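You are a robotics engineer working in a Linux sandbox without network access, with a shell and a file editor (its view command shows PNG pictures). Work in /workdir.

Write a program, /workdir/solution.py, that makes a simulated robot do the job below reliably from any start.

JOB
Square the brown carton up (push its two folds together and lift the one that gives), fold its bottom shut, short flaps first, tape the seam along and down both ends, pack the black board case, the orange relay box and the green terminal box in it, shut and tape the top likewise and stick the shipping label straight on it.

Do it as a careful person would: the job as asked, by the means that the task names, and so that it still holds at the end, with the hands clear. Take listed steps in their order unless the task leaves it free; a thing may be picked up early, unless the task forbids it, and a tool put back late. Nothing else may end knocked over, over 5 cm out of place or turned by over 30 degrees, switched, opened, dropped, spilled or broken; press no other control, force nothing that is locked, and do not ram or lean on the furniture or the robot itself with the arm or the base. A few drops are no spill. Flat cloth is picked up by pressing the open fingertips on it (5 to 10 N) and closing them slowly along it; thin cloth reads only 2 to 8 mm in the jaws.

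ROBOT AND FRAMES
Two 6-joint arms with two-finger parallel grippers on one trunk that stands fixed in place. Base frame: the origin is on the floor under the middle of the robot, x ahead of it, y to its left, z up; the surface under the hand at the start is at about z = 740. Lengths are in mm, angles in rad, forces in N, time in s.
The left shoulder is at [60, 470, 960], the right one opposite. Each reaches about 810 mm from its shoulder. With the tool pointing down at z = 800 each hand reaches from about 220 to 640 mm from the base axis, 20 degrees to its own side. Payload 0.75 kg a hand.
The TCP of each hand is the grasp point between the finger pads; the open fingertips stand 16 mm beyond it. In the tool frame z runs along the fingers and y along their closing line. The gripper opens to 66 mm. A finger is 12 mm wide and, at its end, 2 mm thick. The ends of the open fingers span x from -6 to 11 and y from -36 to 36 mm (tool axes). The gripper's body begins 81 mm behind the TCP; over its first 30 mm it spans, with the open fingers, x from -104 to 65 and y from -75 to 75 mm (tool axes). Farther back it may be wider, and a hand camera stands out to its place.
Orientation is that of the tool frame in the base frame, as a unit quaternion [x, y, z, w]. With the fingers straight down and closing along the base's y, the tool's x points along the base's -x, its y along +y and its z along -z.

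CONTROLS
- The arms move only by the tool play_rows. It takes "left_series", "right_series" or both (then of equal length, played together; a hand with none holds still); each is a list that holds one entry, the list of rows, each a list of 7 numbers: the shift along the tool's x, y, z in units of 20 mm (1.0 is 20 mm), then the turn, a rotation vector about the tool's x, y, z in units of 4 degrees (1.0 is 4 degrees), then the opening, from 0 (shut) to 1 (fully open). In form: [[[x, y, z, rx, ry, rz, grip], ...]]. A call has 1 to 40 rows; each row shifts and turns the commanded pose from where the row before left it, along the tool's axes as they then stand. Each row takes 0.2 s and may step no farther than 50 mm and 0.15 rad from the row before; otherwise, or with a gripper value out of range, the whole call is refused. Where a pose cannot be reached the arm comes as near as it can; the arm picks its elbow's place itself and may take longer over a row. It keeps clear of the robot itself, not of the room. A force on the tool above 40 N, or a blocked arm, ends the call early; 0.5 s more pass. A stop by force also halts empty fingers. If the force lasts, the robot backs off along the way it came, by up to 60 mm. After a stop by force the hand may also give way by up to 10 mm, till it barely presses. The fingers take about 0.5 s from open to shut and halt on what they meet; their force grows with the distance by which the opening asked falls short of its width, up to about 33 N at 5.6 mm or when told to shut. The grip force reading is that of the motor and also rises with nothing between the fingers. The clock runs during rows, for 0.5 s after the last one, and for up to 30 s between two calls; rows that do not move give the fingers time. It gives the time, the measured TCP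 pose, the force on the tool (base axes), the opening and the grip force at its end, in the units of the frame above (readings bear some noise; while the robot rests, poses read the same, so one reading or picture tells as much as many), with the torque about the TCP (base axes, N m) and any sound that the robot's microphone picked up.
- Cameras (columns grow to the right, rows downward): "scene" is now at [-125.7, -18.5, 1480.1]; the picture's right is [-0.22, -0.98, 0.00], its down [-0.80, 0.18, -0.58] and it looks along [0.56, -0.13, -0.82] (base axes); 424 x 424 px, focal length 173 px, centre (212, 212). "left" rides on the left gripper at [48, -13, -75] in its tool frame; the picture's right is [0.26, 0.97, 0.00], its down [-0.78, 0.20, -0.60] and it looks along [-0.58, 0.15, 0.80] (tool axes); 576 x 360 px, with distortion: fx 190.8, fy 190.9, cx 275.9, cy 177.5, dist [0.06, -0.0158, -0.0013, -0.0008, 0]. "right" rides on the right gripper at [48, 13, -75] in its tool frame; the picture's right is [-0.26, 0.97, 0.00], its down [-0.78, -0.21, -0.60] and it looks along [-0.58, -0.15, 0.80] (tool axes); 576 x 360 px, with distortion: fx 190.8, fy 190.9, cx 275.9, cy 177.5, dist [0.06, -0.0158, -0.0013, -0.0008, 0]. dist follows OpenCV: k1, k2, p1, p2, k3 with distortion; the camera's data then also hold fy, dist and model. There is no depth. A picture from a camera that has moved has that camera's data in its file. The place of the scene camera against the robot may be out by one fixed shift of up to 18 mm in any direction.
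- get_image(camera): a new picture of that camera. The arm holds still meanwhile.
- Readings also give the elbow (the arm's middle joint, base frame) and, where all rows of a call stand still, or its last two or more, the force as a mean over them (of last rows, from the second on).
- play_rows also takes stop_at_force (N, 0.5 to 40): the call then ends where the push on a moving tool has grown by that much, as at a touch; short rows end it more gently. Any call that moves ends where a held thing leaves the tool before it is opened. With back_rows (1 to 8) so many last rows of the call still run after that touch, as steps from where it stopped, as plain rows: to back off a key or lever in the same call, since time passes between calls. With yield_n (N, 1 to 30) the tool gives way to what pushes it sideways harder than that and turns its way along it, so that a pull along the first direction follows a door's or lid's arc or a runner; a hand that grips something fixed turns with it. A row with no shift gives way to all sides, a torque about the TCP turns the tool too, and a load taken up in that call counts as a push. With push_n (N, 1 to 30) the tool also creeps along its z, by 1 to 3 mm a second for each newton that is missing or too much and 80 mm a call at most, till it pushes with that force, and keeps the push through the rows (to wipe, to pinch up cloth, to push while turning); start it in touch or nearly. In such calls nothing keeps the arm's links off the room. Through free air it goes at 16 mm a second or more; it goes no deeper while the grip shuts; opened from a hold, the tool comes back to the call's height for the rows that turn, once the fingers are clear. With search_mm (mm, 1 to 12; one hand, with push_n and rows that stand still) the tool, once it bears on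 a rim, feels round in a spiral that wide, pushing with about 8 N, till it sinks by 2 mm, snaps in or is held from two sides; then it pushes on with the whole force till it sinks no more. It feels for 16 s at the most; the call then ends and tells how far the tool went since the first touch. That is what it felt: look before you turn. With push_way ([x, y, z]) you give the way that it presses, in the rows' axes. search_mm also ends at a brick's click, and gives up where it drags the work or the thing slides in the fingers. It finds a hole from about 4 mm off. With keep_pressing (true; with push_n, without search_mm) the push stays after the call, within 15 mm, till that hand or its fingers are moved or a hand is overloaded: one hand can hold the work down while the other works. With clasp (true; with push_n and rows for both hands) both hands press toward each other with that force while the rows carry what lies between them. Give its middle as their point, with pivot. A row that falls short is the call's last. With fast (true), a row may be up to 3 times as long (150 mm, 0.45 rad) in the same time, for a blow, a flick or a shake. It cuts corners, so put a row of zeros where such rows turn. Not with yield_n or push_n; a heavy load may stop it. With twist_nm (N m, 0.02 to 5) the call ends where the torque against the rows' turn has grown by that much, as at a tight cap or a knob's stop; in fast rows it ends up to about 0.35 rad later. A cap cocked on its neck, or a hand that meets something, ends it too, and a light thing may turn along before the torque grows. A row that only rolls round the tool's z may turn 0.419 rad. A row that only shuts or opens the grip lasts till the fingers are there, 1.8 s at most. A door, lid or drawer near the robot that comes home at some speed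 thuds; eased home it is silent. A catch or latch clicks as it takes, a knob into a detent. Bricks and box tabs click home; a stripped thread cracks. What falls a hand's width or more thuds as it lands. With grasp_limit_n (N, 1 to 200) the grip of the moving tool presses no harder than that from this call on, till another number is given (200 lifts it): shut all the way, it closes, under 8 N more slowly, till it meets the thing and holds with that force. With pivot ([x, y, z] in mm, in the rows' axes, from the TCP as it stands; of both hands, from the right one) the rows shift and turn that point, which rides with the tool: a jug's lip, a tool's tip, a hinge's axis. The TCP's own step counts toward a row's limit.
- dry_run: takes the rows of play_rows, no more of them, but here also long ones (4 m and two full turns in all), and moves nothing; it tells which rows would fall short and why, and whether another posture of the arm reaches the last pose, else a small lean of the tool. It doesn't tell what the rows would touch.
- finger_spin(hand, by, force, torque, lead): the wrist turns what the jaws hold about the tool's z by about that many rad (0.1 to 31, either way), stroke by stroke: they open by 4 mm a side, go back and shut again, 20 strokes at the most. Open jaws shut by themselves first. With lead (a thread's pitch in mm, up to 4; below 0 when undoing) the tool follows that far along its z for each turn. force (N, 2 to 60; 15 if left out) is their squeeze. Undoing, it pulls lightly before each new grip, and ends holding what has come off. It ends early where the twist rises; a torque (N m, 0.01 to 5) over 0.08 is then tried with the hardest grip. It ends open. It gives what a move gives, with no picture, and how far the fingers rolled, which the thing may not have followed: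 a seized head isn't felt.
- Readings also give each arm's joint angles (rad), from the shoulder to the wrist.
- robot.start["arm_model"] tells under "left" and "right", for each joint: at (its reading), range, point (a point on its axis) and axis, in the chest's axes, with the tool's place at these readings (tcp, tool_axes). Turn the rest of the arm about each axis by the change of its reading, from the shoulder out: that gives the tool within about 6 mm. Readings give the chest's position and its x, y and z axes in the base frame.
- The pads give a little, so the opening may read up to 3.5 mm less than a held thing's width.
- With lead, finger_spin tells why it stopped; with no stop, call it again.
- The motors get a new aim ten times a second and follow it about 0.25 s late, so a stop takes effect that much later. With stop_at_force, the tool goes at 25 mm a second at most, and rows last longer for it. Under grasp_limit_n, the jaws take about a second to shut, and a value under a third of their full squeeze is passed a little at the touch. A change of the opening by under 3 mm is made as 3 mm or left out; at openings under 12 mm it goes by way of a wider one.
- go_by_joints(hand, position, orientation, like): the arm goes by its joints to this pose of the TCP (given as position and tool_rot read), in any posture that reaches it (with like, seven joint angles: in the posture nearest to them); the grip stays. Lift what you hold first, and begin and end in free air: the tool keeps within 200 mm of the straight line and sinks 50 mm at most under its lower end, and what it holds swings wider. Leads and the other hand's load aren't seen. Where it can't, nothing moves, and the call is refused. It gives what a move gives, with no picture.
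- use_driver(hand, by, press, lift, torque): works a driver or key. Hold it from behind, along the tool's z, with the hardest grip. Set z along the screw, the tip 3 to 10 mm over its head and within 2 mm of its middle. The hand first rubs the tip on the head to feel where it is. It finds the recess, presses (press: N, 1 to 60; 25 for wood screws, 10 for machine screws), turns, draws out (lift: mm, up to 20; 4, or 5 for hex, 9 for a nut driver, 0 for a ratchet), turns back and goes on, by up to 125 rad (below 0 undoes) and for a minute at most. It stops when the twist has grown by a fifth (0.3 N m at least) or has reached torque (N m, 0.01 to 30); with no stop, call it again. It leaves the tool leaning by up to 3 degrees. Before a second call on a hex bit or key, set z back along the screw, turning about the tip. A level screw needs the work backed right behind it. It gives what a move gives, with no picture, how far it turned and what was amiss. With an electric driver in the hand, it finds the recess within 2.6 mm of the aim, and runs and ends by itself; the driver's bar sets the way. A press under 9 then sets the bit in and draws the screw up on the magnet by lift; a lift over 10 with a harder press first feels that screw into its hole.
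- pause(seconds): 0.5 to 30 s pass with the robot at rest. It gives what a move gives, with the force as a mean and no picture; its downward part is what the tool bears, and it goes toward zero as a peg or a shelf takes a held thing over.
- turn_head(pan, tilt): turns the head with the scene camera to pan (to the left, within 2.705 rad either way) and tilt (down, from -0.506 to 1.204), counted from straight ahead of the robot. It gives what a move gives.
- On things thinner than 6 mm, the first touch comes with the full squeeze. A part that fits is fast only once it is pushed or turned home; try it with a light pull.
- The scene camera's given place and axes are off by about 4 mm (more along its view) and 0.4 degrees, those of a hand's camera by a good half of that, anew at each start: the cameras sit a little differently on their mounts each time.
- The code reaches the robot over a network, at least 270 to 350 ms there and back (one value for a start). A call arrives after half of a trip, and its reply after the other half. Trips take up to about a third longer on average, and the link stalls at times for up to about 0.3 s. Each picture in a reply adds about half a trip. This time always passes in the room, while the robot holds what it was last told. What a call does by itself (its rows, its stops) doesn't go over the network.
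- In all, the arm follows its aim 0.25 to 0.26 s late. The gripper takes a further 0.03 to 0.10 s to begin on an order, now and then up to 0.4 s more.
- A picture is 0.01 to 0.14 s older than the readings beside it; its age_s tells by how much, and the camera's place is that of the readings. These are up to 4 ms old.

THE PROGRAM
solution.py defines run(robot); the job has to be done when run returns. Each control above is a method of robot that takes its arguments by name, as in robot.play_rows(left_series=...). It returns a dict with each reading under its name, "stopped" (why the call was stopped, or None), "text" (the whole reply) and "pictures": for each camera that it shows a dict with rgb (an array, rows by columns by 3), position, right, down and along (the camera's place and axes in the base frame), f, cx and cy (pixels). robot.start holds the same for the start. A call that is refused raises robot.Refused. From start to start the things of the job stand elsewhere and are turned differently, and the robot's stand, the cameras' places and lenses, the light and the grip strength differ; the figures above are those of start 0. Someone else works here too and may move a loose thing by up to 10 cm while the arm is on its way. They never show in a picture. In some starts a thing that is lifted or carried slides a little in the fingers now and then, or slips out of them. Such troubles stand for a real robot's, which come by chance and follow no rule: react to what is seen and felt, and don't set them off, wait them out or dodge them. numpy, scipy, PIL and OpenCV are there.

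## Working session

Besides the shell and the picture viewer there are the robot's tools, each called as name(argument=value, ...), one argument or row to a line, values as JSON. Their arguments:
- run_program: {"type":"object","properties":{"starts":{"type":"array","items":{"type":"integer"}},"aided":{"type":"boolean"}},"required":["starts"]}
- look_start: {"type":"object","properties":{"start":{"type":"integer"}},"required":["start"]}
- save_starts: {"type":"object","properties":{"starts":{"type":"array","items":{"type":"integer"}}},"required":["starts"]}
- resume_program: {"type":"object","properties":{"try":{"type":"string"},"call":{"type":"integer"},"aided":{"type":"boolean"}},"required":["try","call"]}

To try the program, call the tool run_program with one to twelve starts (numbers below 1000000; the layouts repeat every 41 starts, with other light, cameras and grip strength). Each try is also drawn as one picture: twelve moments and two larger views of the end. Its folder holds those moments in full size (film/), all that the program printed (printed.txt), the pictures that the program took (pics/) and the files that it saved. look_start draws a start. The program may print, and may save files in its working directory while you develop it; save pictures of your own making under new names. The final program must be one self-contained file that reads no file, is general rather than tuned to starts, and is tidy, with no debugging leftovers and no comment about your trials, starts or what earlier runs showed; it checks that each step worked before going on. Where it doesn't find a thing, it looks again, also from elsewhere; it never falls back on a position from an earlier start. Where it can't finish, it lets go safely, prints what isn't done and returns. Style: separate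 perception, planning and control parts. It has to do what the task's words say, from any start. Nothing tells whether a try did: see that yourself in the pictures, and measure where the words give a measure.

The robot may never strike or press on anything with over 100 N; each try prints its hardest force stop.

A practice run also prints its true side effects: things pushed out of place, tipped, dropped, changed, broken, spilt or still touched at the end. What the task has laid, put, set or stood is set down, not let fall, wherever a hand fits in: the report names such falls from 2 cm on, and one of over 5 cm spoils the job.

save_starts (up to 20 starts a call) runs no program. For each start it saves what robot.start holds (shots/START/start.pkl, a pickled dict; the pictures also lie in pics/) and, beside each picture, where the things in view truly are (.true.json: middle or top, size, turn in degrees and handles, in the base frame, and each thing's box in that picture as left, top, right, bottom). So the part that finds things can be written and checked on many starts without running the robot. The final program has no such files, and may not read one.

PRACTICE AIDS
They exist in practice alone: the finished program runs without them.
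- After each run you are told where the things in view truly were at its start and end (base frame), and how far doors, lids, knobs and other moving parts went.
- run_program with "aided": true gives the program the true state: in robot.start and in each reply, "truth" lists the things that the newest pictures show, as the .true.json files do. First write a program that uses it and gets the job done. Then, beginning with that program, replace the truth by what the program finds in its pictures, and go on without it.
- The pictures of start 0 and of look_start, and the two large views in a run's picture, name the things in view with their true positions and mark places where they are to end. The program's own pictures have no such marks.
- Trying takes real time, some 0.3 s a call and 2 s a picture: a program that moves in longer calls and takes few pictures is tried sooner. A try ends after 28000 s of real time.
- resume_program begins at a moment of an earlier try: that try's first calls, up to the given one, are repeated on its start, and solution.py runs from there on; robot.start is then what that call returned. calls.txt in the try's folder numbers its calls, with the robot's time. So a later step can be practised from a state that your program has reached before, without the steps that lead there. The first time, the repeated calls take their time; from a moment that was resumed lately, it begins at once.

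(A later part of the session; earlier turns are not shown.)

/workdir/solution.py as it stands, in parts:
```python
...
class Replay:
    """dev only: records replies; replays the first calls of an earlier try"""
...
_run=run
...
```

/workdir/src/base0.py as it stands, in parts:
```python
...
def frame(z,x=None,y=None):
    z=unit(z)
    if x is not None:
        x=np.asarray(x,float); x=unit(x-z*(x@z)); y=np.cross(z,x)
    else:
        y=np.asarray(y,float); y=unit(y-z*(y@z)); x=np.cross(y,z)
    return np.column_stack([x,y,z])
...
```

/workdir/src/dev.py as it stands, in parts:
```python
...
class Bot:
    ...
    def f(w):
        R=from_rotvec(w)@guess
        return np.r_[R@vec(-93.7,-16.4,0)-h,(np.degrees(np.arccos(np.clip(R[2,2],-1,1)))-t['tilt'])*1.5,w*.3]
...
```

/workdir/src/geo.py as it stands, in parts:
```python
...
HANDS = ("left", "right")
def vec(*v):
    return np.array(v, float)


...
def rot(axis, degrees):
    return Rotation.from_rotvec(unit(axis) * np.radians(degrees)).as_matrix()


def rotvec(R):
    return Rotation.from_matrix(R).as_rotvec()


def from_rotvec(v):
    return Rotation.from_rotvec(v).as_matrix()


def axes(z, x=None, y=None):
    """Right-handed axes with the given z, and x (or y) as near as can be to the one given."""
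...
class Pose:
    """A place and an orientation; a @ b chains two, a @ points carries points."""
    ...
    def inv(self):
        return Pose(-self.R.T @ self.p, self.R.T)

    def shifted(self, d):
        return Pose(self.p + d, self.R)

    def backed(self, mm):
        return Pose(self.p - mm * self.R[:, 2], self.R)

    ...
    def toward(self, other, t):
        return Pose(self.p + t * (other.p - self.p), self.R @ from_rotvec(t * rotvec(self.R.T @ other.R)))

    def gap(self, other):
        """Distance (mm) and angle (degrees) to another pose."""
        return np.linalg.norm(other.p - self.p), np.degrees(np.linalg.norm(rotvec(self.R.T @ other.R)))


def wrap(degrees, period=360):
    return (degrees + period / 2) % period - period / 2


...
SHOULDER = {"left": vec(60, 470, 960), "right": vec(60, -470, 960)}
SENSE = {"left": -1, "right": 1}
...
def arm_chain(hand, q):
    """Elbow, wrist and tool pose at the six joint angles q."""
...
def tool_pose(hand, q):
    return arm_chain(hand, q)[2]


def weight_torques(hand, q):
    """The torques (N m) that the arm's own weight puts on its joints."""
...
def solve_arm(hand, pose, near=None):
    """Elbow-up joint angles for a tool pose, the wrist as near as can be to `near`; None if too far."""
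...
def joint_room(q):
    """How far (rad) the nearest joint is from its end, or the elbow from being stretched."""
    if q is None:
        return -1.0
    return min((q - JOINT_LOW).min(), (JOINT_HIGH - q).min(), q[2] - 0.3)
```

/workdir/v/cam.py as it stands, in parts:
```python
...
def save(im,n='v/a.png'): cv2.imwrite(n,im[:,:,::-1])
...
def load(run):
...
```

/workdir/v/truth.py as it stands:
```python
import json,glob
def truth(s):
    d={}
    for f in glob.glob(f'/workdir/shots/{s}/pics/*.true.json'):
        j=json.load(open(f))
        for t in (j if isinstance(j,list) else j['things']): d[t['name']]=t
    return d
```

```bash
cd /workdir; cat > src/control.py <<'E'
# ---------------------------------------------------------------- control
OPEN = 66.0                                    # the gripper's widest opening
SAG = np.radians(vec(0, 0.17, 0.076, 0.47, 0.38, 0))        # rad a joint gives per N m of the arm's weight
DRAG = np.radians(vec(0.06, 0.8, 0.4, 0.16, 0.14, 0.16))    # rad a joint trails its aim, by friction


class Trouble(Exception):
    """A step did not work."""


class Arm:
    """One arm: where it truly is, and what must be commanded to bring it to a true pose."""

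    def __init__(self, hand, reading):
        self.hand = hand
        self.zero = np.zeros(6)        # true joint angles less the read ones
        self.mount = Pose()            # the hand camera's true pose in the frame given for it
        self.trim = np.zeros(6)        # learnt rest of the tracking error
        self.heading = np.zeros(6)     # the way each joint last went
        self.read(reading)
        self.opening = min(OPEN, self.gap)
        self.goal = self.q
        self.aim = tool_pose(hand, self.q_read - 0.6 * SAG * weight_torques(hand, self.q))

    def read(self, reading):
        self.q_read = np.delete(np.array(reading[self.hand + "_joint angles"], float), 2)
        self.pose_read = Pose(reading[self.hand + "_position"],
                              Rotation.from_quat(reading[self.hand + "_tool_rot"]).as_matrix())
        self.gap = reading[self.hand + "_finger_gap"]
        self.force = np.array(reading[self.hand + "_wrist_force"], float)

    def calibrate(self, zero, mount):
        self.goal = self.goal + zero - self.zero
        self.zero, self.mount = zero, mount

    @property
    def q(self):
        return self.q_read + self.zero

    @property
    def pose(self):
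        return tool_pose(self.hand, self.q)

    @property
    def target(self):
        return tool_pose(self.hand, self.goal)

    def command(self, q):
        """Take q as the next goal and give the pose to command for it."""
        self.heading = np.clip(self.heading + (q - self.goal) / np.radians(0.15), -1, 1)
        self.goal = q
        lead = DRAG * self.heading - SAG * weight_torques(self.hand, q) - self.trim
        return tool_pose(self.hand, q - self.zero + lead)

    def learn(self):
        """Take the present miss into the trim, so that the next command makes it good."""
        miss = self.q - self.goal
        large = np.abs(miss) > np.radians(0.07)
        self.trim = np.clip(self.trim + miss * large, -0.06, 0.06)
        self.heading = np.where(large, -np.sign(miss), self.heading)

    def resume(self):
        """After a stop the robot aims where it stands."""
        self.aim, self.goal = self.pose_read, self.q
        self.heading = np.zeros(6)


class Rig:
    """The robot: both arms and the cameras."""

    def __init__(self, robot):
        self.robot = robot
        self.arms = {hand: Arm(hand, robot.start) for hand in HANDS}
        self.left, self.right = self.arms["left"], self.arms["right"]

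    def call(self, name, **arguments):
        reply = getattr(self.robot, name)(**arguments)
        if "left_position" in reply:
            for arm in self.arms.values():
                arm.read(reply)
        return reply

    def play(self, paths, rest=0, **options):
        """Run equally long lists of (joint angles, opening), a row each. Gives False if stopped on the way."""
        aims = {hand: [(self.arms[hand].command(q), opening) for q, opening in path] for hand, path in paths.items()}
        rows = {hand: [] for hand in paths}
        for step in zip(*aims.values()):
            gaps = [self.arms[hand].aim.gap(pose) for hand, (pose, _) in zip(aims, step)]
            parts = int(max(max(mm / 48, degrees / 8.2) for mm, degrees in gaps)) + 1
            for hand, (pose, opening) in zip(aims, step):
                arm = self.arms[hand]
                for part in range(parts):
                    via = arm.aim.toward(pose, 1 / (parts - part))
                    shift = arm.aim.inv() @ via
                    rows[hand].append(np.r_[shift.p / 20, rotvec(shift.R) / np.radians(4), opening / OPEN].tolist())
                    arm.aim, arm.opening = via, opening
        for hand in rows:
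            rows[hand] += [[0.0] * 6 + [self.arms[hand].opening / OPEN]] * rest
        for first in range(0, len(rows[hand]), 40):
            reply = self.call("play_rows", **{hand + "_series": [rows[hand][first:first + 40]] for hand in rows},
                              **options)
            if reply["stopped"] or "short by" in reply["text"]:
                for hand in rows:
                    self.arms[hand].resume()
                return False
        return True

    def move(self, left=None, right=None, pace=20, turn=5, rest=0, **options):
        """Go in straight lines through waypoints (a pose, an opening or both), at most pace mm a row."""
        ways = {hand: way if isinstance(way, list) else [way]
                for hand, way in zip(HANDS, (left, right)) if way is not None}
        now = {hand: (self.arms[hand].target, self.arms[hand].opening, self.arms[hand].goal) for hand in ways}
        paths = {hand: [] for hand in ways}
        for i in range(max(map(len, ways.values()))):
            ends = {}
            for hand, way in ways.items():
                end = way[min(i, len(way) - 1)]
                if not isinstance(end, tuple):
                    end = (end, now[hand][1]) if isinstance(end, Pose) else (now[hand][0], end)
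                ends[hand] = end
            gaps = [now[hand][0].gap(ends[hand][0]) for hand in ways]
            count = int(max(max(mm / pace, degrees / turn) for mm, degrees in gaps) - 1e-6) + 1
            for hand, (pose, opening) in ends.items():
                start, _, q = now[hand]
                for k in range(1, count + 1):
                    q = solve_arm(hand, start.toward(pose, k / count), q)
                    if joint_room(q) < 0:
                        raise Trouble("the %s arm cannot reach %s" % (hand, pose.p.round()))
                    paths[hand].append((q, float(np.clip(opening, 0, OPEN))))
                now[hand] = (pose, opening, q)
        return self.play(paths, rest, **options)

    def swing(self, left=None, right=None, rest=0):
        """Go by the joints through lists of joint angles."""
        paths = {}
        for hand, way in zip(HANDS, (left, right)):
            if way is not None:
                arm, paths[hand] = self.arms[hand], []
                for a, b in zip([arm.goal] + way, way):
                    count = int(np.abs((b - a) * JOINT_PACE).max()) + 1
                    paths[hand] += [(a + (b - a) * k / count, arm.opening) for k in range(1, count + 1)]
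        length = max(map(len, paths.values()))
        return self.play({hand: path + path[-1:] * (length - len(path)) for hand, path in paths.items()}, rest)

    def settle(self, *hands, within=1.5):
        """Make good what the soft joints fall short of the goal; only in free air."""
        for _ in range(3):
            gaps = {hand: self.arms[hand].pose.gap(self.arms[hand].target) for hand in hands}
            off = [self.arms[hand] for hand, (mm, degrees) in gaps.items() if mm > within or degrees > within / 2]
            if not off:
                break
            for arm in off:
                arm.learn()
            self.play({arm.hand: [(arm.goal, arm.opening)] for arm in off})

    def look(self, camera):
        picture = self.call("get_image", camera=camera)["pictures"][camera]
        return View(picture, self.arms.get(camera))


JOINT_PACE = vec(16, 16, 14, 9, 9, 8)          # rows per rad
E
cat > src/vision.py <<'E'
# ---------------------------------------------------------------- perception: cameras and outlines
class View:
    """A picture and the camera that took it."""

    def __init__(self, picture, arm=None):
        self.rgb = cv2.GaussianBlur(np.asarray(picture["rgb"], np.float32), (0, 0), 0.7)
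        self.focal = vec(picture["f"], picture.get("fy", picture["f"]))
        self.centre = vec(picture["cx"], picture["cy"])
        self.dist = np.array(picture.get("dist", np.zeros(5)), float)
        self.given = Pose(picture["position"], axes(picture["along"], x=np.array(picture["right"], float)))
        self.hand, self.pose = None, self.given
        if arm is not None:
            self.hand, self.q_read = arm.hand, arm.q_read
            self.on_tool = tool_pose(arm.hand, arm.q_read).inv() @ self.given
            self.pose = self.calibrated(arm.zero, arm.mount)
        self.value = self.rgb.mean(2)
        self.warmth = self.rgb[..., 0] - self.rgb[..., 2]

    def calibrated(self, zero, mount):
        return tool_pose(self.hand, self.q_read + zero) @ self.on_tool @ mount

    def project(self, points, pose=None):
        pose = pose or self.pose
        c = (points - pose.p) @ pose.R
        depth = np.maximum(c[..., 2], 1e-3)
        x, y = c[..., 0] / depth, c[..., 1] / depth
        k1, k2, p1, p2, k3 = self.dist
        r2 = np.minimum(x * x + y * y, 4.2)
        gain = 1 + r2 * (k1 + r2 * (k2 + r2 * k3))
        bent = np.stack([x * gain + 2 * p1 * x * y + p2 * (r2 + 2 * x * x),
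                         y * gain + p1 * (r2 + 2 * y * y) + 2 * p2 * x * y], -1)
        return np.clip(self.centre + self.focal * bent, -1e4, 1e4)

    def sample(self, image, uv):
        """The image at these pixels; nan outside the picture."""
        return ndimage.map_coordinates(image, [uv[..., 1], uv[..., 0]], order=1, cval=np.nan)

    def from_above(self, height, scale=2.0):
        """The picture as a map of the bench, right for what lies at that height; and each cell's place."""
        x, y = np.meshgrid(np.arange(150, 850, scale), np.arange(-850, 450, scale), indexing="ij")
        places = np.stack([x, y, np.full_like(x, height)], -1)
        uv = self.project(places).astype(np.float32)
        return cv2.remap(self.rgb, uv[..., 0], uv[..., 1], cv2.INTER_LINEAR), places


def rays_hit(blocks, eye, points, limit=np.inf):
    """Whether the rays from the eye through the points meet a block (pose, half size); limit 1 is at the point."""
    hit = np.zeros(len(points), bool)
    for pose, half in blocks:
        origin, way = pose.inv() @ eye, (points - eye) @ pose.R
        way[np.abs(way) < 1e-9] = 1e-9
        a, b = (-half - origin) / way, (half - origin) / way
        enter, leave = np.minimum(a, b).max(1), np.maximum(a, b).min(1)
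        hit |= (enter < leave) & (enter < limit) & (leave > 0)
    return hit


class Outline:
    """Points on the outline of a group of blocks as an eye sees it, each tied to its block."""

    def __init__(self, blocks, eye, spacing=6.0):
        found = []
        for index, (pose, half) in enumerate(blocks):
            origin = pose.inv() @ eye
            for a, side_b, side_c in itertools.product(range(3), (-1, 1), (-1, 1)):
                b, c = (a + 1) % 3, (a + 2) % 3
                sees_b, sees_c = side_b * origin[b] > half[b], side_c * origin[c] > half[c]
                if half[a] < spacing or sees_b == sees_c:
                    continue
                count = int(2 * half[a] / spacing)
                local = np.zeros((count, 3))
                local[:, a] = half[a] * ((2 * np.arange(count) + 1) / count - 1)
                local[:, b], local[:, c] = side_b * half[b], side_c * half[c]
                out = np.cross(np.eye(3)[a], local - origin)
                out *= (np.sign(side_b * out[:, b] + side_c * out[:, c]) / np.linalg.norm(out, axis=1))[:, None]
                breadth = 2 * half[c if sees_b else b] * np.abs(out[:, c if sees_b else b])
                found.append(np.column_stack([np.full(count, index), local, pose @ local, out @ pose.R.T,
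                                              np.tile(pose.R[:, a], (count, 1)), breadth, np.full(count, half[c if sees_b else b])]))
        found = np.vstack(found)
        points, out = found[:, 4:7], found[:, 7:10]
        distance = np.linalg.norm(points - eye, axis=1)[:, None]
        found = found[~rays_hit(blocks, eye, points + 0.3 * out) & ~rays_hit(blocks, eye, points + 0.02 * distance * out)]
        self.index, self.local, self.points = found[:, 0].astype(int), found[:, 1:4], found[:, 4:7]
        self.out, self.along = found[:, 7:10], found[:, 10:13]
        self.rim = np.where(found[:, 14] < 4, found[:, 13], 0)      # how broad a board's cut edge shows beside it

    def moved(self, blocks):
        R, p = np.array([pose.R for pose, _ in blocks]), np.array([pose.p for pose, _ in blocks])
        return np.einsum("nij,nj->ni", R[self.index], self.local) + p[self.index]


def find_edges(view, pose, outline, reach):
    """Near each outline point, the place where brown card ends: pixels, normals, and which were found."""
    uv = view.project(outline.points, pose)
    tangent = view.project(outline.points + 0.5 * outline.along, pose) - uv
    normal = tangent[:, ::-1] * vec(-1, 1) / (np.linalg.norm(tangent, axis=1)[:, None] + 1e-9)
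    normal *= np.sign(((view.project(outline.points + 0.5 * outline.out, pose) - uv) * normal).sum(1))[:, None]
    steps = np.arange(-reach - 3, reach + 3.01, 0.5)
    line = uv[:, None] + normal[:, None] * steps[None, :, None]
    warmth, value = view.sample(view.warmth, line), view.sample(view.value, line)
    fall = np.nan_to_num(warmth[:, :-4] - warmth[:, 4:], nan=-1)
    fall[:, :4] = fall[:, -4:] = -1
    n, i = np.arange(len(uv)), np.clip(fall.argmax(1), 1, fall.shape[1] - 4)
    before, peak, after = fall[n, i - 1], fall[n, i], fall[n, i + 1]
    offset = steps[i + 2] + 0.25 * (before - after) / np.minimum(before - 2 * peak + after, -1e-6)
    inner, outer = np.maximum(i - 3, 0), i + 7
    found = ((peak > 12) & (before > 0) & (after > 0) & (warmth[n, inner] > 15) & (warmth[n, outer] < 8)
             & (value[n, outer] > 60) & ((outline.points - pose.p) @ pose.R[:, 2] > 20))
    return uv + normal * offset[:, None], normal, found


def fit_outline(views, model, guess, spread, cameras=None, reaches=(12, 8, 5, 3), start=None):
    """Fit model(parameters) -> blocks to the card's outline in the views.

    spread is how far each parameter may be off the guess. Gives the parameters, their uncertainty and, for each
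    view, how many outline points agree."""
    cameras = cameras or (lambda _: [view.pose for view in views])
    x = np.zeros(len(guess)) if start is None else (start - guess) / spread
    for reach in reaches:
        blocks, matches = model(guess + x * spread), []
        for view, pose in zip(views, cameras(guess + x * spread)):
            outline = Outline(blocks, pose.p)
            uv, normal, found = find_edges(view, pose, outline, reach)
            blur = view.focal[0] * outline.rim / np.linalg.norm(outline.points - pose.p, axis=1)
            matches.append((outline, uv, normal, found / (1 + 2 * blur)))

        def misses(x):
            blocks = model(guess + x * spread)
            return [((view.project(outline.moved(blocks), pose) - uv) * normal).sum(1) * weight
                    for view, pose, (outline, uv, normal, weight) in zip(views, cameras(guess + x * spread), matches)]

        scale = reach / 6
        for _ in range(4):
            miss = np.concatenate(misses(x))
            slopes = np.column_stack([np.concatenate(misses(x + 1e-3 * e)) - miss for e in np.eye(len(x))]) / 1e-3
            trust = 1 / (1 + (miss / scale) ** 2) / (1 + scale) ** 2
            information = slopes.T @ (trust[:, None] * slopes) + np.eye(len(x))
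            x = x - np.linalg.solve(information, slopes.T @ (trust * miss) + x)
    agree = [int(((np.abs(miss) < weight) & (weight > 0)).sum()) for miss, (*_, weight) in zip(misses(x), matches)]
    return guess + x * spread, spread * np.sqrt(np.diag(np.linalg.inv(information))), agree
E
cat > src/carton.py <<'E'
# ---------------------------------------------------------------- the carton
BENCH = 740.0                                  # height of the bench top
LENGTH, WIDTH, HEIGHT, BOARD, FLAP = 220.0, 150.0, 96.0, 3.2, 76.0
SUNK = 3.6                                     # a short flap's crease lies that much below a long flap's


def carton_blocks(pose, angle=90.0, top=(0, 0, 0, 0), bottom=(0, 0, 0, 0)):
    """The twelve panels. The pose has its origin inside the front wall, x to the right wall, y to the top, z inward.

    Flap angles are 0 when open and 90 when shut, for the front, right, back and left wall."""
    slant = WIDTH * vec(np.cos(np.radians(angle)), 0, np.sin(np.radians(angle)))
    walls = [(vec(0, 0, 0), 0, LENGTH), (LENGTH / 2 * X + slant / 2, angle, WIDTH),
             (slant, 180, LENGTH), (-LENGTH / 2 * X + slant / 2, 180 + angle, WIDTH)]
    blocks = []
    for i, (middle, turn, span) in enumerate(walls):
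        wall = pose @ Pose(middle, rot(Y, -turn)) @ Pose(-BOARD / 2 * Z)
        crease = HEIGHT / 2 - SUNK * (i % 2)
        blocks.append((wall, vec(span / 2, crease, BOARD / 2)))
        for end, folds in ((1, top), (-1, bottom)):
            flap = wall @ Pose(end * crease * Y, rot(X, end * folds[i])) @ Pose(end * FLAP / 2 * Y)
            blocks.append((flap, vec(span / 2 - 3, FLAP / 2, BOARD / 2)))
    return blocks


def lying(x, y, yaw):
    return Pose((x, y, BENCH + BOARD), rot(Z, yaw))


def flat_blocks(x, y, yaw):
    return carton_blocks(lying(x, y, yaw), 2.0)
E
cat > src/head.py <<'E'
import itertools
from scipy import ndimage
E
cat > v/lib.py <<'E'
import sys; sys.path.insert(0,'/workdir/v')
from cam import load,save
from truth import truth
import pickle,glob,time
for _f in ('geo','head','control','vision','carton'): exec(open('/workdir/src/%s.py'%_f).read())
np.set_printoptions(precision=2,suppress=True,linewidth=200)
def view_of(r,zero=None,mount=None):
    arm=None
    if r['cam']!='scene':
        arm=Arm(r['cam'],r['last'])
        if zero is not None: arm.calibrate(zero,mount)
    return View(r['pic'],arm)
def small(x): return Pose(x[:3],from_rotvec(np.radians(x[3:6])))
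E
cat > v/c2.py <<'E'
from lib import *
# shape refinement with both runs
V=[];C=[]
for k,run in enumerate(('016_start34','016_start17')):
    rec=load(run); T={t['name']:t for t in rec[0]['truth']}['brown carton']; C+=[*T['centre'][:2],T['yaw']]
    V+=[(k,view_of(r)) for r in rec[1:]]
z0=[[1.8,.6,-.57,-5.45,-.5,-3.28],[.05,0,.2,-1.67,1.09,-.69]]
for k in (0,1):
    views=[v for j,v in V if j==k]
    def model(p):
        B=flat_blocks(*p[:3]); out=[]
        for i,(P,h) in enumerate(B):
            if i%3: P=P@Pose([0,(1 if i%3==1 else -1)*p[15+(i//3)%2],0])
            if i//3 in (1,2): P=P.shifted(rot(Z,p[2])@X*p[17])
            out.append((P.shifted(Z*p[18]),h))
        return out
    cams=lambda p:[v.calibrated(np.radians(p[3:9]),small(p[9:15])) for v in views]
    for sh in (1e-3,1):
        g=np.r_[C[3*k:3*k+3],z0[k],np.zeros(10)]; sp=np.r_[.3,.3,.3,[3]*6,2.3,2.3,4,.25,.25,.25,[2*sh]*4]
        t=time.time(); p,sd,ag=fit_outline(views,model,g,sp,cams,reaches=(6,4,3)); print(time.time()-t,np.sum(ag)); print(p[:3]-g[:3],p[3:9],p[9:15],p[15:]); print('  sd',sd)
E
cd v; python3 c2.py
```

```text
1.8575258255004883 6690
[-0.6   1.46 -0.4 ] [ 1.9   0.93 -0.74 -5.49 -0.46 -3.35] [-1.01 -1.88  5.45 -0.14  0.09  0.13] [ 0. -0. -0.  0.]
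  sd [0.29 0.22 0.05 0.03 0.04 0.05 0.02 0.02 0.25 0.29 0.19 0.19 0.02 0.15 0.2  0.   0.   0.   0.  ]
1.843883752822876 6742
[-0.61  1.48 -0.37] [ 1.89  0.67 -0.69 -5.47 -0.39 -3.34] [-1.07 -1.38  5.17 -0.11  0.09  0.13] [-0.14 -0.49  0.21  3.3 ]
  sd [0.29 0.22 0.05 0.03 0.07 0.05 0.02 0.03 0.25 0.28 0.23 0.21 0.03 0.15 0.2  0.1  0.19 0.43 0.63]
1.8501663208007812 7131
[-1.03  1.66  0.29] [ 0.19  0.06  0.21 -1.68  1.07 -0.67] [ 0.76 -1.83  2.93  0.02  0.02  0.02] [ 0. -0.  0.  0.]
  sd [0.28 0.23 0.04 0.03 0.04 0.05 0.01 0.02 0.25 0.29 0.22 0.19 0.03 0.15 0.2  0.   0.   0.   0.  ]
1.8459410667419434 7150
[-0.95  1.52  0.31] [ 0.2  -0.07  0.25 -1.66  1.07 -0.65] [ 0.73 -1.89  2.97  0.02  0.03  0.01] [ 0.1  -0.35  0.9   1.21]
  sd [0.28 0.24 0.05 0.03 0.07 0.05 0.01 0.02 0.25 0.29 0.23 0.2  0.03 0.15 0.2  0.1  0.2  0.44 0.64]
```

```bash
cd /workdir; cat > v/c3.py <<'E'
from lib import *
# plate geometry + colour statistics
rec=load('016_start34'); z=np.radians([1.89,.8,-.7,-5.48,-.42,-3.35]); m=small(vec(-1,-1.6,5.3,-.12,.09,.13))
ims=[]
for i in (4,5,6,1):
    v=view_of(rec[i],z,m); im=cv2.resize(rec[i]['pic']['rgb'],None,fx=1.4,fy=1.4)
    for x,zz,c in ((175,833,(255,0,0)),(175,793,(0,255,0)),(230,740,(255,255,0))):
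        P=np.array([(x,y,zz) for y in range(-700,700,10)],float); P=P[(P-v.pose.p)@v.pose.R[:,2]>30]
        for u in v.project(P): cv2.circle(im,tuple((u*1.4).astype(int).tolist()),1,c,-1)
    ims.append(im[::-1,::-1])
save(np.vstack([np.hstack(ims[:2]),np.hstack(ims[2:])]),'/workdir/v/a.png')
for s in range(0,40,3):
    st=pickle.load(open(f'/workdir/shots/{s}/start.pkl','rb')); v=View(st['pictures']['scene']); T=truth(s)
    c=vec(*T['brown carton back wall']['centre']); f=lambda p:v.rgb[tuple(v.project(np.array(p,float)).round().astype(int)[::-1])].round()
    print(s,'card',f(c),'table',f([330,-750,740]))
E
cd v; python3 c3.py
```

```text
0 card [145. 119.  84.] table [115. 127. 135.]
3 card [191. 148.  95.] table [154. 175. 182.]
6 card [167. 138.  93.] table [136. 162. 174.]
9 card [164. 135.  94.] table [139. 165. 183.]
12 card [146. 120.  75.] table [130. 159. 168.]
15 card [154. 127.  87.] table [133. 163. 181.]
18 card [150. 116.  73.] table [123. 143. 154.]
21 card [130. 102.  59.] table [106. 127. 133.]
24 card [151. 119.  70.] table [128. 150. 152.]
27 card [159. 133.  85.] table [137. 169. 180.]
30 card [149. 118.  78.] table [117. 139. 153.]Traceback (most recent call last):
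  File "/workdir/v/c3.py", line 15, in <module>
    print(s,'card',f(c),'table',f([330,-750,740]))
                                ~^^^^^^^^^^^^^^^^
  File "/workdir/v/c3.py", line 14, in <lambda>
    c=vec(*T['brown carton back wall']['centre']); f=lambda p:v.rgb[tuple(v.project(np.array(p,float)).round().astype(int)[::-1])].round()
                                                              ~~~~~^^^^^^^^^^^^^^^^^^^^^^^^^^^^^^^^^^^^^^^^^^^^^^^^^^^^^^^^^^^^^^^
IndexError: index 429 is out of bounds for axis 1 with size 424
```

View /workdir/v/a.png

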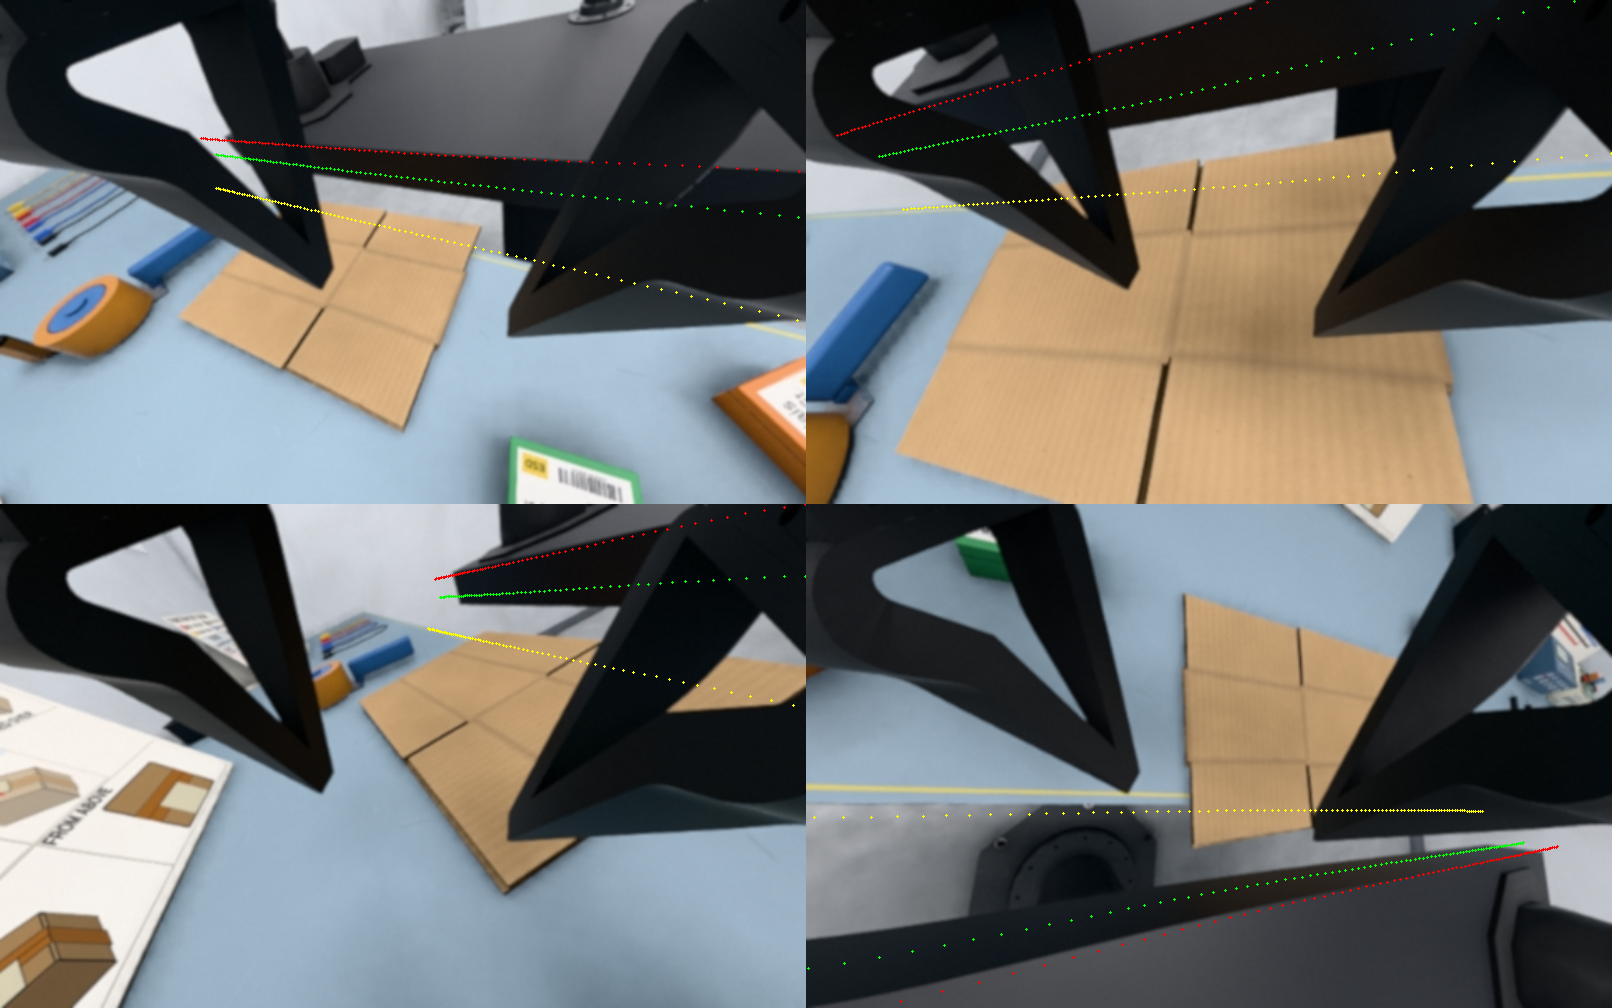

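```bash
cd /workdir; cat > src/plan.py <<'E'
# ---------------------------------------------------------------- planning: room for the arms
def block(low, high):
    low, high = np.array(low, float), np.array(high, float)
    return Pose((low + high) / 2), (high - low) / 2


def _grid(*ranges):
    return np.array(list(itertools.product(*(np.linspace(*r) for r in ranges))))


BENCH_BLOCK = block((200, -1500, 600), (1100, 600, BENCH))
PLATE_BLOCK = block((-200, -640, 770), (180, 640, 835))
FINGER_POINTS = np.vstack([_grid((-back, fore, 2), (0, thick, 2), (z, z, 1)) for z, back, fore, thick in
                           ((16, 4, 8, 2), (-4, 11, 15, 8), (-24, 18, 22, 14), (-45, 25, 30, 20), (-68, 25, 28, 24))])
PALM_POINTS = np.vstack([_grid((-20, 20, 2), (-75, 75, 7), (-81, -105, 2)), _grid((45, 68, 2), (-28, 28, 3), (-72, -95, 2)),
                         _grid((-104, -40, 3), (-25, 25, 2), (-90, -150, 3)), _grid((-32, 32, 2), (-32, 32, 2), (-130, -220, 4))])
CAMERA = {hand: Pose((48, 13 * s, -75), axes(vec(-0.58, -0.15 * s, 0.8), x=vec(-0.26 * s, 0.97, 0)))
          for hand, s in SENSE.items()}


def hand_points(opening, fingers=True):
    """Points on the hand's skin, in the tool frame."""
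    finger = FINGER_POINTS + opening / 2 * Y
    return np.vstack([PALM_POINTS, finger, finger * vec(1, -1, 1)]) if fingers else PALM_POINTS


def arm_points(hand, q, skin):
    """Points on the hand, given in the tool frame, and along the forearm; and the girth of each."""
    elbow, wrist, tool = arm_chain(hand, q)
    forearm = elbow + np.linspace(0, 1, 7)[:, None] * (wrist - elbow)
    return np.vstack([tool @ skin, forearm]), np.r_[np.zeros(len(skin)), np.full(7, 38.0)]


def distances(points, blocks):
    """How far each point is from the nearest block; below zero inside one."""
    R, p, half = (np.array(part) for part in zip(*((pose.R, pose.p, half) for pose, half in blocks)))
    beyond = np.abs((points[None] - p[:, None]) @ R) - half[:, None]
    return (np.linalg.norm(np.maximum(beyond, 0), axis=2) + np.minimum(beyond.max(2), 0)).min(0)


def arm_blocks(hand, q):
    """Blocks that hold a whole arm."""
    elbow, wrist, tool = arm_chain(hand, q)
    blocks = [(tool @ pose, half) for pose, half in (block((-25, -58, -81), (30, 58, 16)), block((-20, -75, -105), (68, 75, -72)),
                                                     block((-104, -32, -225), (32, 32, -90)))]
    for a, b in ((SHOULDER[hand], elbow), (elbow, wrist)):
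        blocks.append((Pose((a + b) / 2, axes(b - a, x=vec(0.6, 0.7, 0.1))), vec(38, 38, np.linalg.norm(b - a) / 2 + 20)))
    return blocks


def clearance(hand, q, skin, blocks):
    points, girth = arm_points(hand, q, skin)
    return (distances(points, blocks) - girth).min()


def find_route(hand, start, end, skin, blocks, margin=25.0):
    """Joint angles to go through from start to end, clear of the blocks; nearer only close to either end."""
    near = [min(margin, clearance(hand, q, skin, blocks) - 3) for q in (start, end)]
    ends = [tool_pose(hand, q).p for q in (start, end)]

    def clear(a, b):
        count = int(np.abs((b - a) * JOINT_PACE).max() * 1.5) + 2
        for t in np.random.default_rng(0).permutation(np.linspace(0, 1, count)):
            q = a + t * (b - a)
            place = tool_pose(hand, q).p
            need = min(margin, *(least + 0.1 * np.linalg.norm(place - p) for least, p in zip(near, ends)))
            if clearance(hand, q, skin, blocks) < need:
                return False
        return True

    if clear(start, end):
        return [end]
    random = np.random.default_rng(1)

    def nearby(q):
        while True:
            pose = tool_pose(hand, q + random.normal(size=6) * random.uniform(0, 0.3)).backed(random.uniform(0, 100))
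            via = solve_arm(hand, pose.shifted(random.uniform(0, 200) * Z), q)
            if usable(via):
                return via

    cost = lambda way: sum(np.linalg.norm((b - a) * JOINT_PACE) for a, b in zip([start] + way, way))
    ways = [[nearby(start + random.uniform() * (end - start)), end] for _ in range(80)]
    ways += [[nearby(start), nearby(end), end] for _ in range(300)]
    for way in sorted(ways, key=cost):
        if all(clear(a, b) for a, b in zip([start] + way, way)):
            return way
    raise Trouble("no clear way for the %s arm" % hand)


def usable(q, room=0.1):
    return joint_room(q) > room and q[4] > room + 0.05


def posture(hand, pose):
    """The joint angles for a pose with the wrist bent the usual way, or None."""
    q = solve_arm(hand, pose)
    if q is not None and q[4] < 0:
        q[3:] = wrap(q[3] + np.pi, 2 * np.pi), -q[4], wrap(q[5] + np.pi, 2 * np.pi)
    return q


def finger_blocks(tool, opening=OPEN):
    return [(tool @ Pose((2, side * (opening / 2 + 12), -36)), vec(22, 12, 52)) for side in (-1, 1)]


def in_sight(hand, tool, points, opening=OPEN):
    """Which points a hand's camera sees past its own fingers."""
    camera = tool @ CAMERA[hand]
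    c = camera.inv() @ points
    framed = (np.abs(c[:, 0]) < 1.2 * c[:, 2]) & (np.abs(c[:, 1]) < 0.8 * c[:, 2])
    return framed & ~rays_hit(finger_blocks(tool, opening), camera.p, points, 1)


def calibration_postures(hand, start, blank, obstacles, count=8):
    """Postures from which the flat carton tells most about the joints' zeros and the camera's mount."""
    rim = blank @ np.array([(s, v, 5) for s in np.linspace(-110, 260, 7) for v in (-124, 124)]
                           + [(s, v, 5) for s in (-110, 260) for v in (-80, -27, 27, 80)])
    across = np.array([blank.R[:, 1]] * 14 + [blank.R[:, 0]] * 8)
    random, options = np.random.default_rng(2), []
    for _ in range(6000):
        eye = blank @ vec(75, 0, 0) + random.uniform((-220, -300, 170), (150, 420, 380))
        sight = blank @ vec(75, 0, 0) + random.normal(size=3) * vec(50, 50, 0) - eye
        tool = Pose(eye, axes(sight, x=random.normal(size=3))) @ CAMERA[hand].inv()
        q = posture(hand, tool)
        if not usable(q, 0.25) or abs(q[3]) > 2 or abs(q[5]) > 2.5:
            continue
        seen = in_sight(hand, tool, rim)
        if seen.sum() < 13 or clearance(hand, q, hand_points(OPEN), obstacles) < 50:
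            continue

        def bearings(x):
            c = (tool_pose(hand, q + x[:6] * ZERO_SPREAD) @ CAMERA[hand] @ small_pose(x[6:] * MOUNT_SPREAD)).inv() @ (
                rim[seen] + np.array([0 * across[seen], across[seen]]))
            return 190 * c[..., :2] / c[..., 2:]

        at, beside = bearings(np.zeros(12))
        normal = (beside - at) / np.linalg.norm(beside - at, axis=1)[:, None]
        slopes = np.column_stack([((bearings(1e-3 * e)[0] - at) * normal).sum(1) for e in np.eye(12)]) / 1e-3
        options.append((q, slopes.T @ slopes))
        if len(options) == 150:
            break
    if len(options) < count:
        raise Trouble("the %s hand cannot look at the carton" % hand)
    information, chosen = np.eye(12), []
    for _ in range(count):
        q, gain = options.pop(int(np.argmax([np.linalg.slogdet(information + gain)[1] for _, gain in options])))
        information = information + gain
        chosen.append(q)
    tour = [start]
    while chosen:
        tour.append(chosen.pop(int(np.argmin([np.abs((q - tour[-1]) * JOINT_PACE).max() for q in chosen]))))
    return tour[1:]
E
cat > src/see.py <<'E'
# ---------------------------------------------------------------- perception: the things on the bench
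ZERO_SPREAD = np.radians(vec(2, 2, 2, 4, 3, 3))
MOUNT_SPREAD = vec(2.3, 2.3, 4, 0.25, 0.25, 0.25)


def small_pose(x):
    return Pose(x[:3], from_rotvec(np.radians(x[3:])))


def card_score(rgb):
    """+1 for the colour of card, 0 for what is too dark to tell, -1 for other colours."""
    r, g, b = np.moveaxis(rgb + 1, -1, 0)
    card = (b / r > 0.36) & (b / r < 0.8) & (g / r > 0.68) & (g / r < 0.95)
    return np.where(rgb.max(-1) < 55, 0, np.where(card, 1, -1)).astype(np.float32)


def find_flat_carton(view):
    """x, y and turn of the flat carton, roughly; None if it isn't seen."""
    scale = 4.0
    rgb, places = view.from_above(BENCH + 10, scale)
    score, best = card_score(rgb), (0.0, None)
    centre = vec(score.shape[1], score.shape[0]) / 2
    for yaw in np.arange(-180, 0, 2.0):
        to_map = cv2.getRotationMatrix2D(tuple(centre), -90 - yaw, 1.0)
        turned = cv2.warpAffine(score, to_map, (score.shape[1], score.shape[1]), flags=cv2.WARP_INVERSE_MAP | cv2.INTER_LINEAR)
        mean = cv2.blur(turned, (int(370 / scale) | 1, int(246 / scale) | 1), borderType=cv2.BORDER_CONSTANT)
        _, top, _, spot = cv2.minMaxLoc(mean)
        if top > best[0]:
            column, row = to_map @ vec(*spot, 1)
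            middle = places[0, 0] + scale * vec(row, column, 0)
            best = (top, np.r_[(middle - 75 * rot(Z, yaw) @ X)[:2], yaw])
    return best[1] if best[0] > 0.6 else None


def calibrate_arms(views, flat, known=None):
    """Joint zeros and camera mounts of both arms, and the flat carton's place, from hand pictures of it."""
    guess = np.r_[flat, np.zeros(24)]
    spread = np.r_[15, 15, 3, ZERO_SPREAD, MOUNT_SPREAD, ZERO_SPREAD, MOUNT_SPREAD]
    part = lambda p, hand: (p[3:9], small_pose(p[9:15])) if hand == "left" else (p[15:21], small_pose(p[21:27]))
    cameras = lambda p: [view.calibrated(*part(p, view.hand)) for view in views]
    p, doubt, agree = fit_outline(views, lambda p: flat_blocks(*p[:3]), guess, spread, cameras,
                                  (36, 28, 20, 14, 10, 6, 4, 3), known)
    return p, doubt, agree, {hand: part(p, hand) for hand in HANDS}
E
cat > v/lib.py <<'E'
import sys; sys.path.insert(0,'/workdir/v')
from cam import load,save
from truth import truth
import pickle,glob,time
for _f in open('/workdir/src/ORDER').read().split(): exec(compile(open('/workdir/src/%s.py'%_f).read(),_f,'exec'))
np.set_printoptions(precision=2,suppress=True,linewidth=200)
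def view_of(r,zero=None,mount=None):
    arm=None
    if r['cam']!='scene':
        arm=Arm(r['cam'],r['last'])
        if zero is None and 'cal' in r: zero,mount=r['cal'][0],Pose(*r['cal'][1:])
        if zero is not None: arm.calibrate(zero,mount)
    return View(r['pic'],arm)
def start(s): return pickle.load(open(f'/workdir/shots/{s}/start.pkl','rb'))
E
echo "geo head carton control vision see plan" > src/ORDER
cat > v/c4.py <<'E'
from lib import *
for s in range(40):
    v=View(start(s)['pictures']['scene']); T=truth(s); t=time.time(); f=find_flat_carton(v)
    c=vec(*T['brown carton back wall']['centre'])[:2]; ax=T['brown carton back wall']['axis']; yaw=np.degrees(np.arctan2(-ax[1],-ax[0]))-90; c=c-150*rot(Z,yaw)[:2,0]
    o=''
    if s%8==0:
        for h in HANDS:
            t=time.time(); Q=calibration_postures(h,vec(.5,0,1.5,0,1.5,0),lying(*f),[block((200,-1500,600),(1100,600,820)),PLATE_BLOCK,block((620,-500,700),(900,100,1010))]); o+='\n %.1fs '%(time.time()-t)+str(np.ptp(Q,axis=0))
    print(s,None if f is None else f-np.r_[c,yaw],o)
E
cd v; python3 c4.py
```

```text
0 [-3.46 -2.04 -2.  ] 
 0.2s [0.89 0.6  1.36 3.57 0.92 3.95]
 0.2s [1.55 1.11 2.05 2.96 1.13 4.69]
1 [ 1.81  4.13 -4.29] 
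2 [ 63.48   2.3  -38.07] 
3 [ 23.9   14.71 -20.41] 
4 [-26.88   0.23  17.18] 
5 [-85.36  -6.92  70.07] 
6 [ 79.47   6.04 -54.82] 
7 [ 37.22  -6.49 -27.9 ] 
8 [ 33.5   -6.64 -14.34] 
 0.3s [0.55 0.41 0.79 3.31 0.5  2.96]
 0.2s [1.35 0.89 1.24 3.75 1.05 4.9 ]
9 [ 65.93  -8.13 -47.5 ] 
10 [ 1. -8.  0.] 
11 [ 48.72  11.81 -30.45] 
12 [ 44.89  -3.62 -31.  ] 
13 [11.16  6.73 -3.72] 
14 [  2.16  27.61 -27.34] 
15 [ 54.54  -2.47 -35.35] 
16 [  6.71  16.14 -10.57] 
 0.2s [0.7  1.25 1.89 3.91 1.38 4.35]
 0.2s [1.87 1.39 1.25 2.54 0.97 4.25]
17 [-3.  0.  0.] 
18 [ 8.89 12.6  -6.86] 
19 [ -4.04 -15.13   8.  ] 
20 [ -5.26  63.1  -45.5 ] 
21 [ 44.39 -15.44 -20.97] 
22 [ 75.06  -4.1  -43.16] 
23 [2.46 7.75 7.43] 
24 [12.16  1.44 -2.  ] 
 0.2s [0.96 0.56 1.55 3.81 1.06 3.16]
 0.3s [1.09 0.9  1.72 3.31 0.88 4.39]
25 [ 76.02  -5.77 -46.97] 
26 [-15.41   2.66  17.18] 
27 [-8.97 -2.22  8.  ] 
28 [ 54.72 -12.4  -43.7 ] 
29 [-11.06   5.18  12.91] 
30 [-11.45  -9.17   4.29] 
31 [-32.63  11.3   27.9 ] 
32 [ 70.11  -3.2  -58.11] 
 0.2s [1.01 0.64 1.61 2.9  0.91 3.37]
 0.2s [1.1  0.74 1.12 3.   0.75 4.2 ]
33 [ 0.52 -2.68 -2.  ] 
34 [ 19.64 -12.66 -11.14] 
35 [-1.89 -0.41  6.  ] 
36 [ -5. -10.   0.] 
37 [  0.45 -18.89   4.86] 
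38 [-72.73   2.58  50.05] 
39 [ 38.71  -3.3  -31.71] 
```

```bash
cd /workdir; sed -i 's/tuple(centre), -90 - yaw, 1.0/tuple(centre), 90 + yaw, 1.0/' src/see.py; sed -i 's/if s%8==0:/if 0:/' v/c4.py; (cd v; python3 c4.py | tr '\n' ' ')
cat > src/dev.py <<'E'
import json, pickle, os, time, glob
np.set_printoptions(precision=1,suppress=True,linewidth=200)
LOG=open('log.txt','w'); RECF=open('recs.pkl','wb')
def log(*a): print(*a,file=LOG,flush=True)
I_=lambda v:'('+' '.join('%.0f'%x for x in v)+')'
_Rig=Rig
class Rig(_Rig):
    quiet=False
    def __init__(s,robot):
        s.T={}; s.said={}; s.last=robot.start; s.seen=set(); s.note(robot.start); s.tag=''; _Rig.__init__(s,robot)
    @property
    def n(s): return s.robot.n
    def note(s,r):
        for t in r.get('truth') or []: s.T[t['name']]=t
        s.seen={t['name'] for t in r.get('truth') or []}
    def state(s):
        o=''
        for n in sorted(s.seen):
            t=s.T[n]
            if 'now' in t and n!='brown carton back wall' and (abs(t['now'])>2 or n=='brown carton left wall'): o+=' '+''.join(w[0] for w in n.split()[2:-1]).upper()+('w=%.1f' if 'wall' in n else '=%.0f')%t['now']
        for n in ('brown carton','blue tape gun'):
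            if n in s.seen:
                t=s.T[n]; d=' |%s %s y%d t%s'%(n.split()[-1],I_(t['centre']),t['yaw'],t.get('tilt'))
                if s.said.get(n)!=d: o+=d
                s.said[n]=d
        return o
    def call(s,name,**kw):
        r=_Rig.call(s,name,**kw); s.note(r)
        if name=='get_image':
            c=kw['camera']; rec=dict(n=s.n,cam=c,tag=s.tag,pic=r['pictures'][c],truth=r.get('truth'),last={k:v for k,v in s.last.items() if k not in ('pictures','truth','text')})
            if c!='scene': a=s.arms[c]; rec['cal']=(a.zero,a.mount.p,a.mount.R)
            rec['q']={h:a.q for h,a in s.arms.items()}
            pickle.dump(rec,RECF); RECF.flush(); s.tag=''
            if not s.quiet: log('#%d pic'%s.n,c,rec['tag'])
            return r
        s.last=r
        extra=[l for l in r['text'].split('\n') if not l.startswith(('time_s','left_','right_','chest','head','left joints','right joints','stops so far','stopped in'))]
        o='#%d'%s.n
        for h,a in s.arms.items():
            if h+'_series' in kw or kw.get('hand')==h:
                m=a.pose; o+=' %s%s e%s%.0f F%s'%(h[0].upper(),I_(m.p),I_(m.p-a.target.p),m.gap(a.target)[1],I_(a.force))+(' g%.1f'%a.gap if 0.3<a.gap<65 else '')
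        if not s.quiet or extra or r['stopped']: log(o,s.state(),*[e[:200] for e in extra],(r['stopped'] or '')[:70])
        return r
    def pic(s,*cams,tag=''):
        for c in cams: s.tag=tag; v=s.look(c)
        return v
    def travel(s,h,pose,blocks=(),skin=None,margin=25,rest=0):
        a=s.arms[h]; q=pose if isinstance(pose,np.ndarray) else posture(h,pose); o=s.arms['left' if h=='right' else 'right']
        if joint_room(q)<0: raise Trouble('unreachable %s %s %s'%(h,pose.p,q))
        return s.swing(**{h:find_route(h,a.goal,q,hand_points(a.opening) if skin is None else skin,[BENCH_BLOCK,PLATE_BLOCK,*arm_blocks(o.hand,o.goal),*blocks],margin)},rest=rest)
def look_pose(h,eye,target,down): return Pose(eye,axes(np.asarray(target,float)-eye,y=down))@CAMERA[h].inv()
def tip(p,z,x=None,y=None,at=(2,0,16)):
    R=axes(z,x=x,y=y); return Pose(p-R@vec(*at),R)
def carton_true(b):
    """frame inside the front wall (x to right fold, y to top flaps, z inward) and opening angle"""
    T=b.T; c=vec(*T['brown carton']['centre']); A=[];Bv=[]
    for n,v in (('front bottom flap',-X),('front top flap',X),('back bottom flap',X),('back top flap',-X),('left wall',-Y),('back wall',-Y)):
        n='brown carton '+n
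        if n in b.seen: A.append(v); Bv.append(T[n]['axis'])
    R=Rotation.align_vectors(Bv,A)[0].as_matrix()
    return Pose(c+1.6*R[:,2],R),T['brown carton left wall']['now']
def box_true(b):
    F,th=carton_true(b); return Pose(F@vec(75*np.cos(np.radians(th)),0,75*np.sin(np.radians(th))),F.R),th
def gun_true(b,guess):
    from scipy.optimize import least_squares
    t=b.T['blue tape gun']; c=vec(*t['centre']); h=vec(*t['handles'][0])-c
    def f(w):
        R=from_rotvec(w)@guess
        return np.r_[R@vec(-93.7,-16.4,0)-h,(np.degrees(np.arccos(np.clip(R[2,2],-1,1)))-t['tilt'])*1.5,w*.3]
    return Pose(c,from_rotvec(least_squares(f,np.zeros(3)).x)@guess)
PARK=vec(-.1,-.55,1.5,0,1.5,0)
HIGH=[block((200,-1500,600),(1100,600,820)),block((620,-500,700),(900,100,1010))]
def calibrate(b,cache=True):
    key='/workdir/cal/%s.pkl'%'_'.join('%.0f'%x for x in b.robot.start['left_position']+b.robot.start['right_position'])
    if cache and os.path.exists(key):
        p=pickle.load(open(key,'rb'))
        for h,o in (('left',3),('right',15)): b.arms[h].calibrate(p[o:o+6],small_pose(p[o+6:o+12]))
        return p
    b.quiet=True
    b.swing(left=[PARK],right=[PARK]); flat=find_flat_carton(b.look('scene')); views=[]
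    for h in HANDS:
        for q in calibration_postures(h,b.arms[h].goal,lying(*flat),HIGH+[PLATE_BLOCK]):
            b.travel(h,q,HIGH,margin=45,rest=1); views.append(b.look(h))
        b.travel(h,PARK,HIGH,margin=45)
    t=time.time(); p,doubt,agree,parts=calibrate_arms(views,flat)
    log('flat',flat,p[:3],b.T.get('brown carton'),agree,time.time()-t)
    for h,o in (('left',3),('right',15)): log(h,np.degrees(p[o:o+6]).round(2).tolist(),p[o+6:o+12].round(2).tolist(),'sd',np.degrees(doubt[o:o+6]).round(2).tolist(),doubt[o+6:o+9]); b.arms[h].calibrate(*parts[h])
    try: pickle.dump(p,open(key,'wb'))
    except OSError as e: log(e)
    b.quiet=False
    return p
E
mkdir -p cal; chmod 777 cal
cat > mk <<'E'
#!/bin/bash
# mk exp.py [run call]
cd /workdir; (for f in $(cat src/ORDER) replay dev; do cat src/$f.py; echo; echo; done; cat "$1"; echo; echo "_run=run"; if [ -n "$2" ]; then echo "def run(robot): _run(Replay(robot,'$2',$3))"; else echo "def run(robot): _run(Replay(robot))"; fi) > solution.py; python3 -m py_compile solution.py; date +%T
E
cat > exp/e11.py <<'E'
def run(robot):
    b=Rig(robot); p=calibrate(b,False); C=lying(*p[:3])
    for h,s in (('left',-60),('right',200)):
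        for t,x in ((30,X),(45,-X)):
            P=tip(C@vec(s,0,40),rot(X,t*SENSE[h])@-Z,x=-X if x[0]<0 else rot(Z,40)@-X)
            b.travel(h,P,HIGH[1:]); b.move(**{h:0.}); b.settle(h,within=1)
            b.move(**{h:P.shifted(-22*Z)},pace=8); b.settle(h,within=1)
            for k in range(4):
                b.move(**{h:P.shifted((-28-3*k)*Z)},pace=3); log('   tip z %.1f'%((b.arms[h].pose@vec(2,0,16))[2]-740))
            b.move(**{h:P.shifted(60*Z)})
        b.travel(h,PARK,HIGH[1:])
E
./mk exp/e11.py
```

```text
0 [-8.7  -2.04  2.  ]  1 [-3.43  4.13 -0.29]  2 [12.17  2.3   1.93]  3 [-2.15 14.71 -0.41]  4 [-6.    0.23  1.18]  5 [-1.48 -6.92  2.07]  6 [9.05 6.04 1.18]  7 [ 0.93 -6.49  0.1 ]  8 [12.62 -6.64  1.66]  9 [ 4.92 -8.13  0.5 ]  10 [ 1. -8.  0.]  11 [ 7.37 11.81  1.55]  12 [ 3.54 -3.62  1.  ]  13 [5.93 6.73 0.28]  14 [ 147.71   27.61 -179.34]  15 [ 8.19 -2.47  0.65]  16 [-8.97 16.14  1.43]  17 [-3.  0.  0.]  18 [-1.57 12.6   1.14]  19 [  6.43 -15.13   0.  ]  20 [ 133.82   63.1  -181.5 ]  21 [ 18.34 -15.44  -0.97]  22 [18.87 -4.1   0.84]  23 [12.92  7.75 -0.57]  24 [6.93 1.44 2.  ]  25 [15.01 -5.77  1.03]  26 [5.47 2.66 1.18]  27 [ 1.49 -2.22  0.  ]  28 [ -1.47 -12.4    0.3 ]  29 [4.62 5.18 0.91]  30 [-6.22 -9.17  0.29]  31 [ 3.66 11.3  -0.1 ]  32 [-4.89 -3.2   1.89]  33 [-4.71 -2.68  2.  ]  34 [  3.96 -12.66   0.86]  35 [ 3.35 -0.41  2.  ]  36 [ -5. -10.   0.]  37 [  5.68 -18.89   0.86]  38 [-11.72   2.58   2.05]  39 [-2.63 -3.3   0.29]  19:46:39
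```

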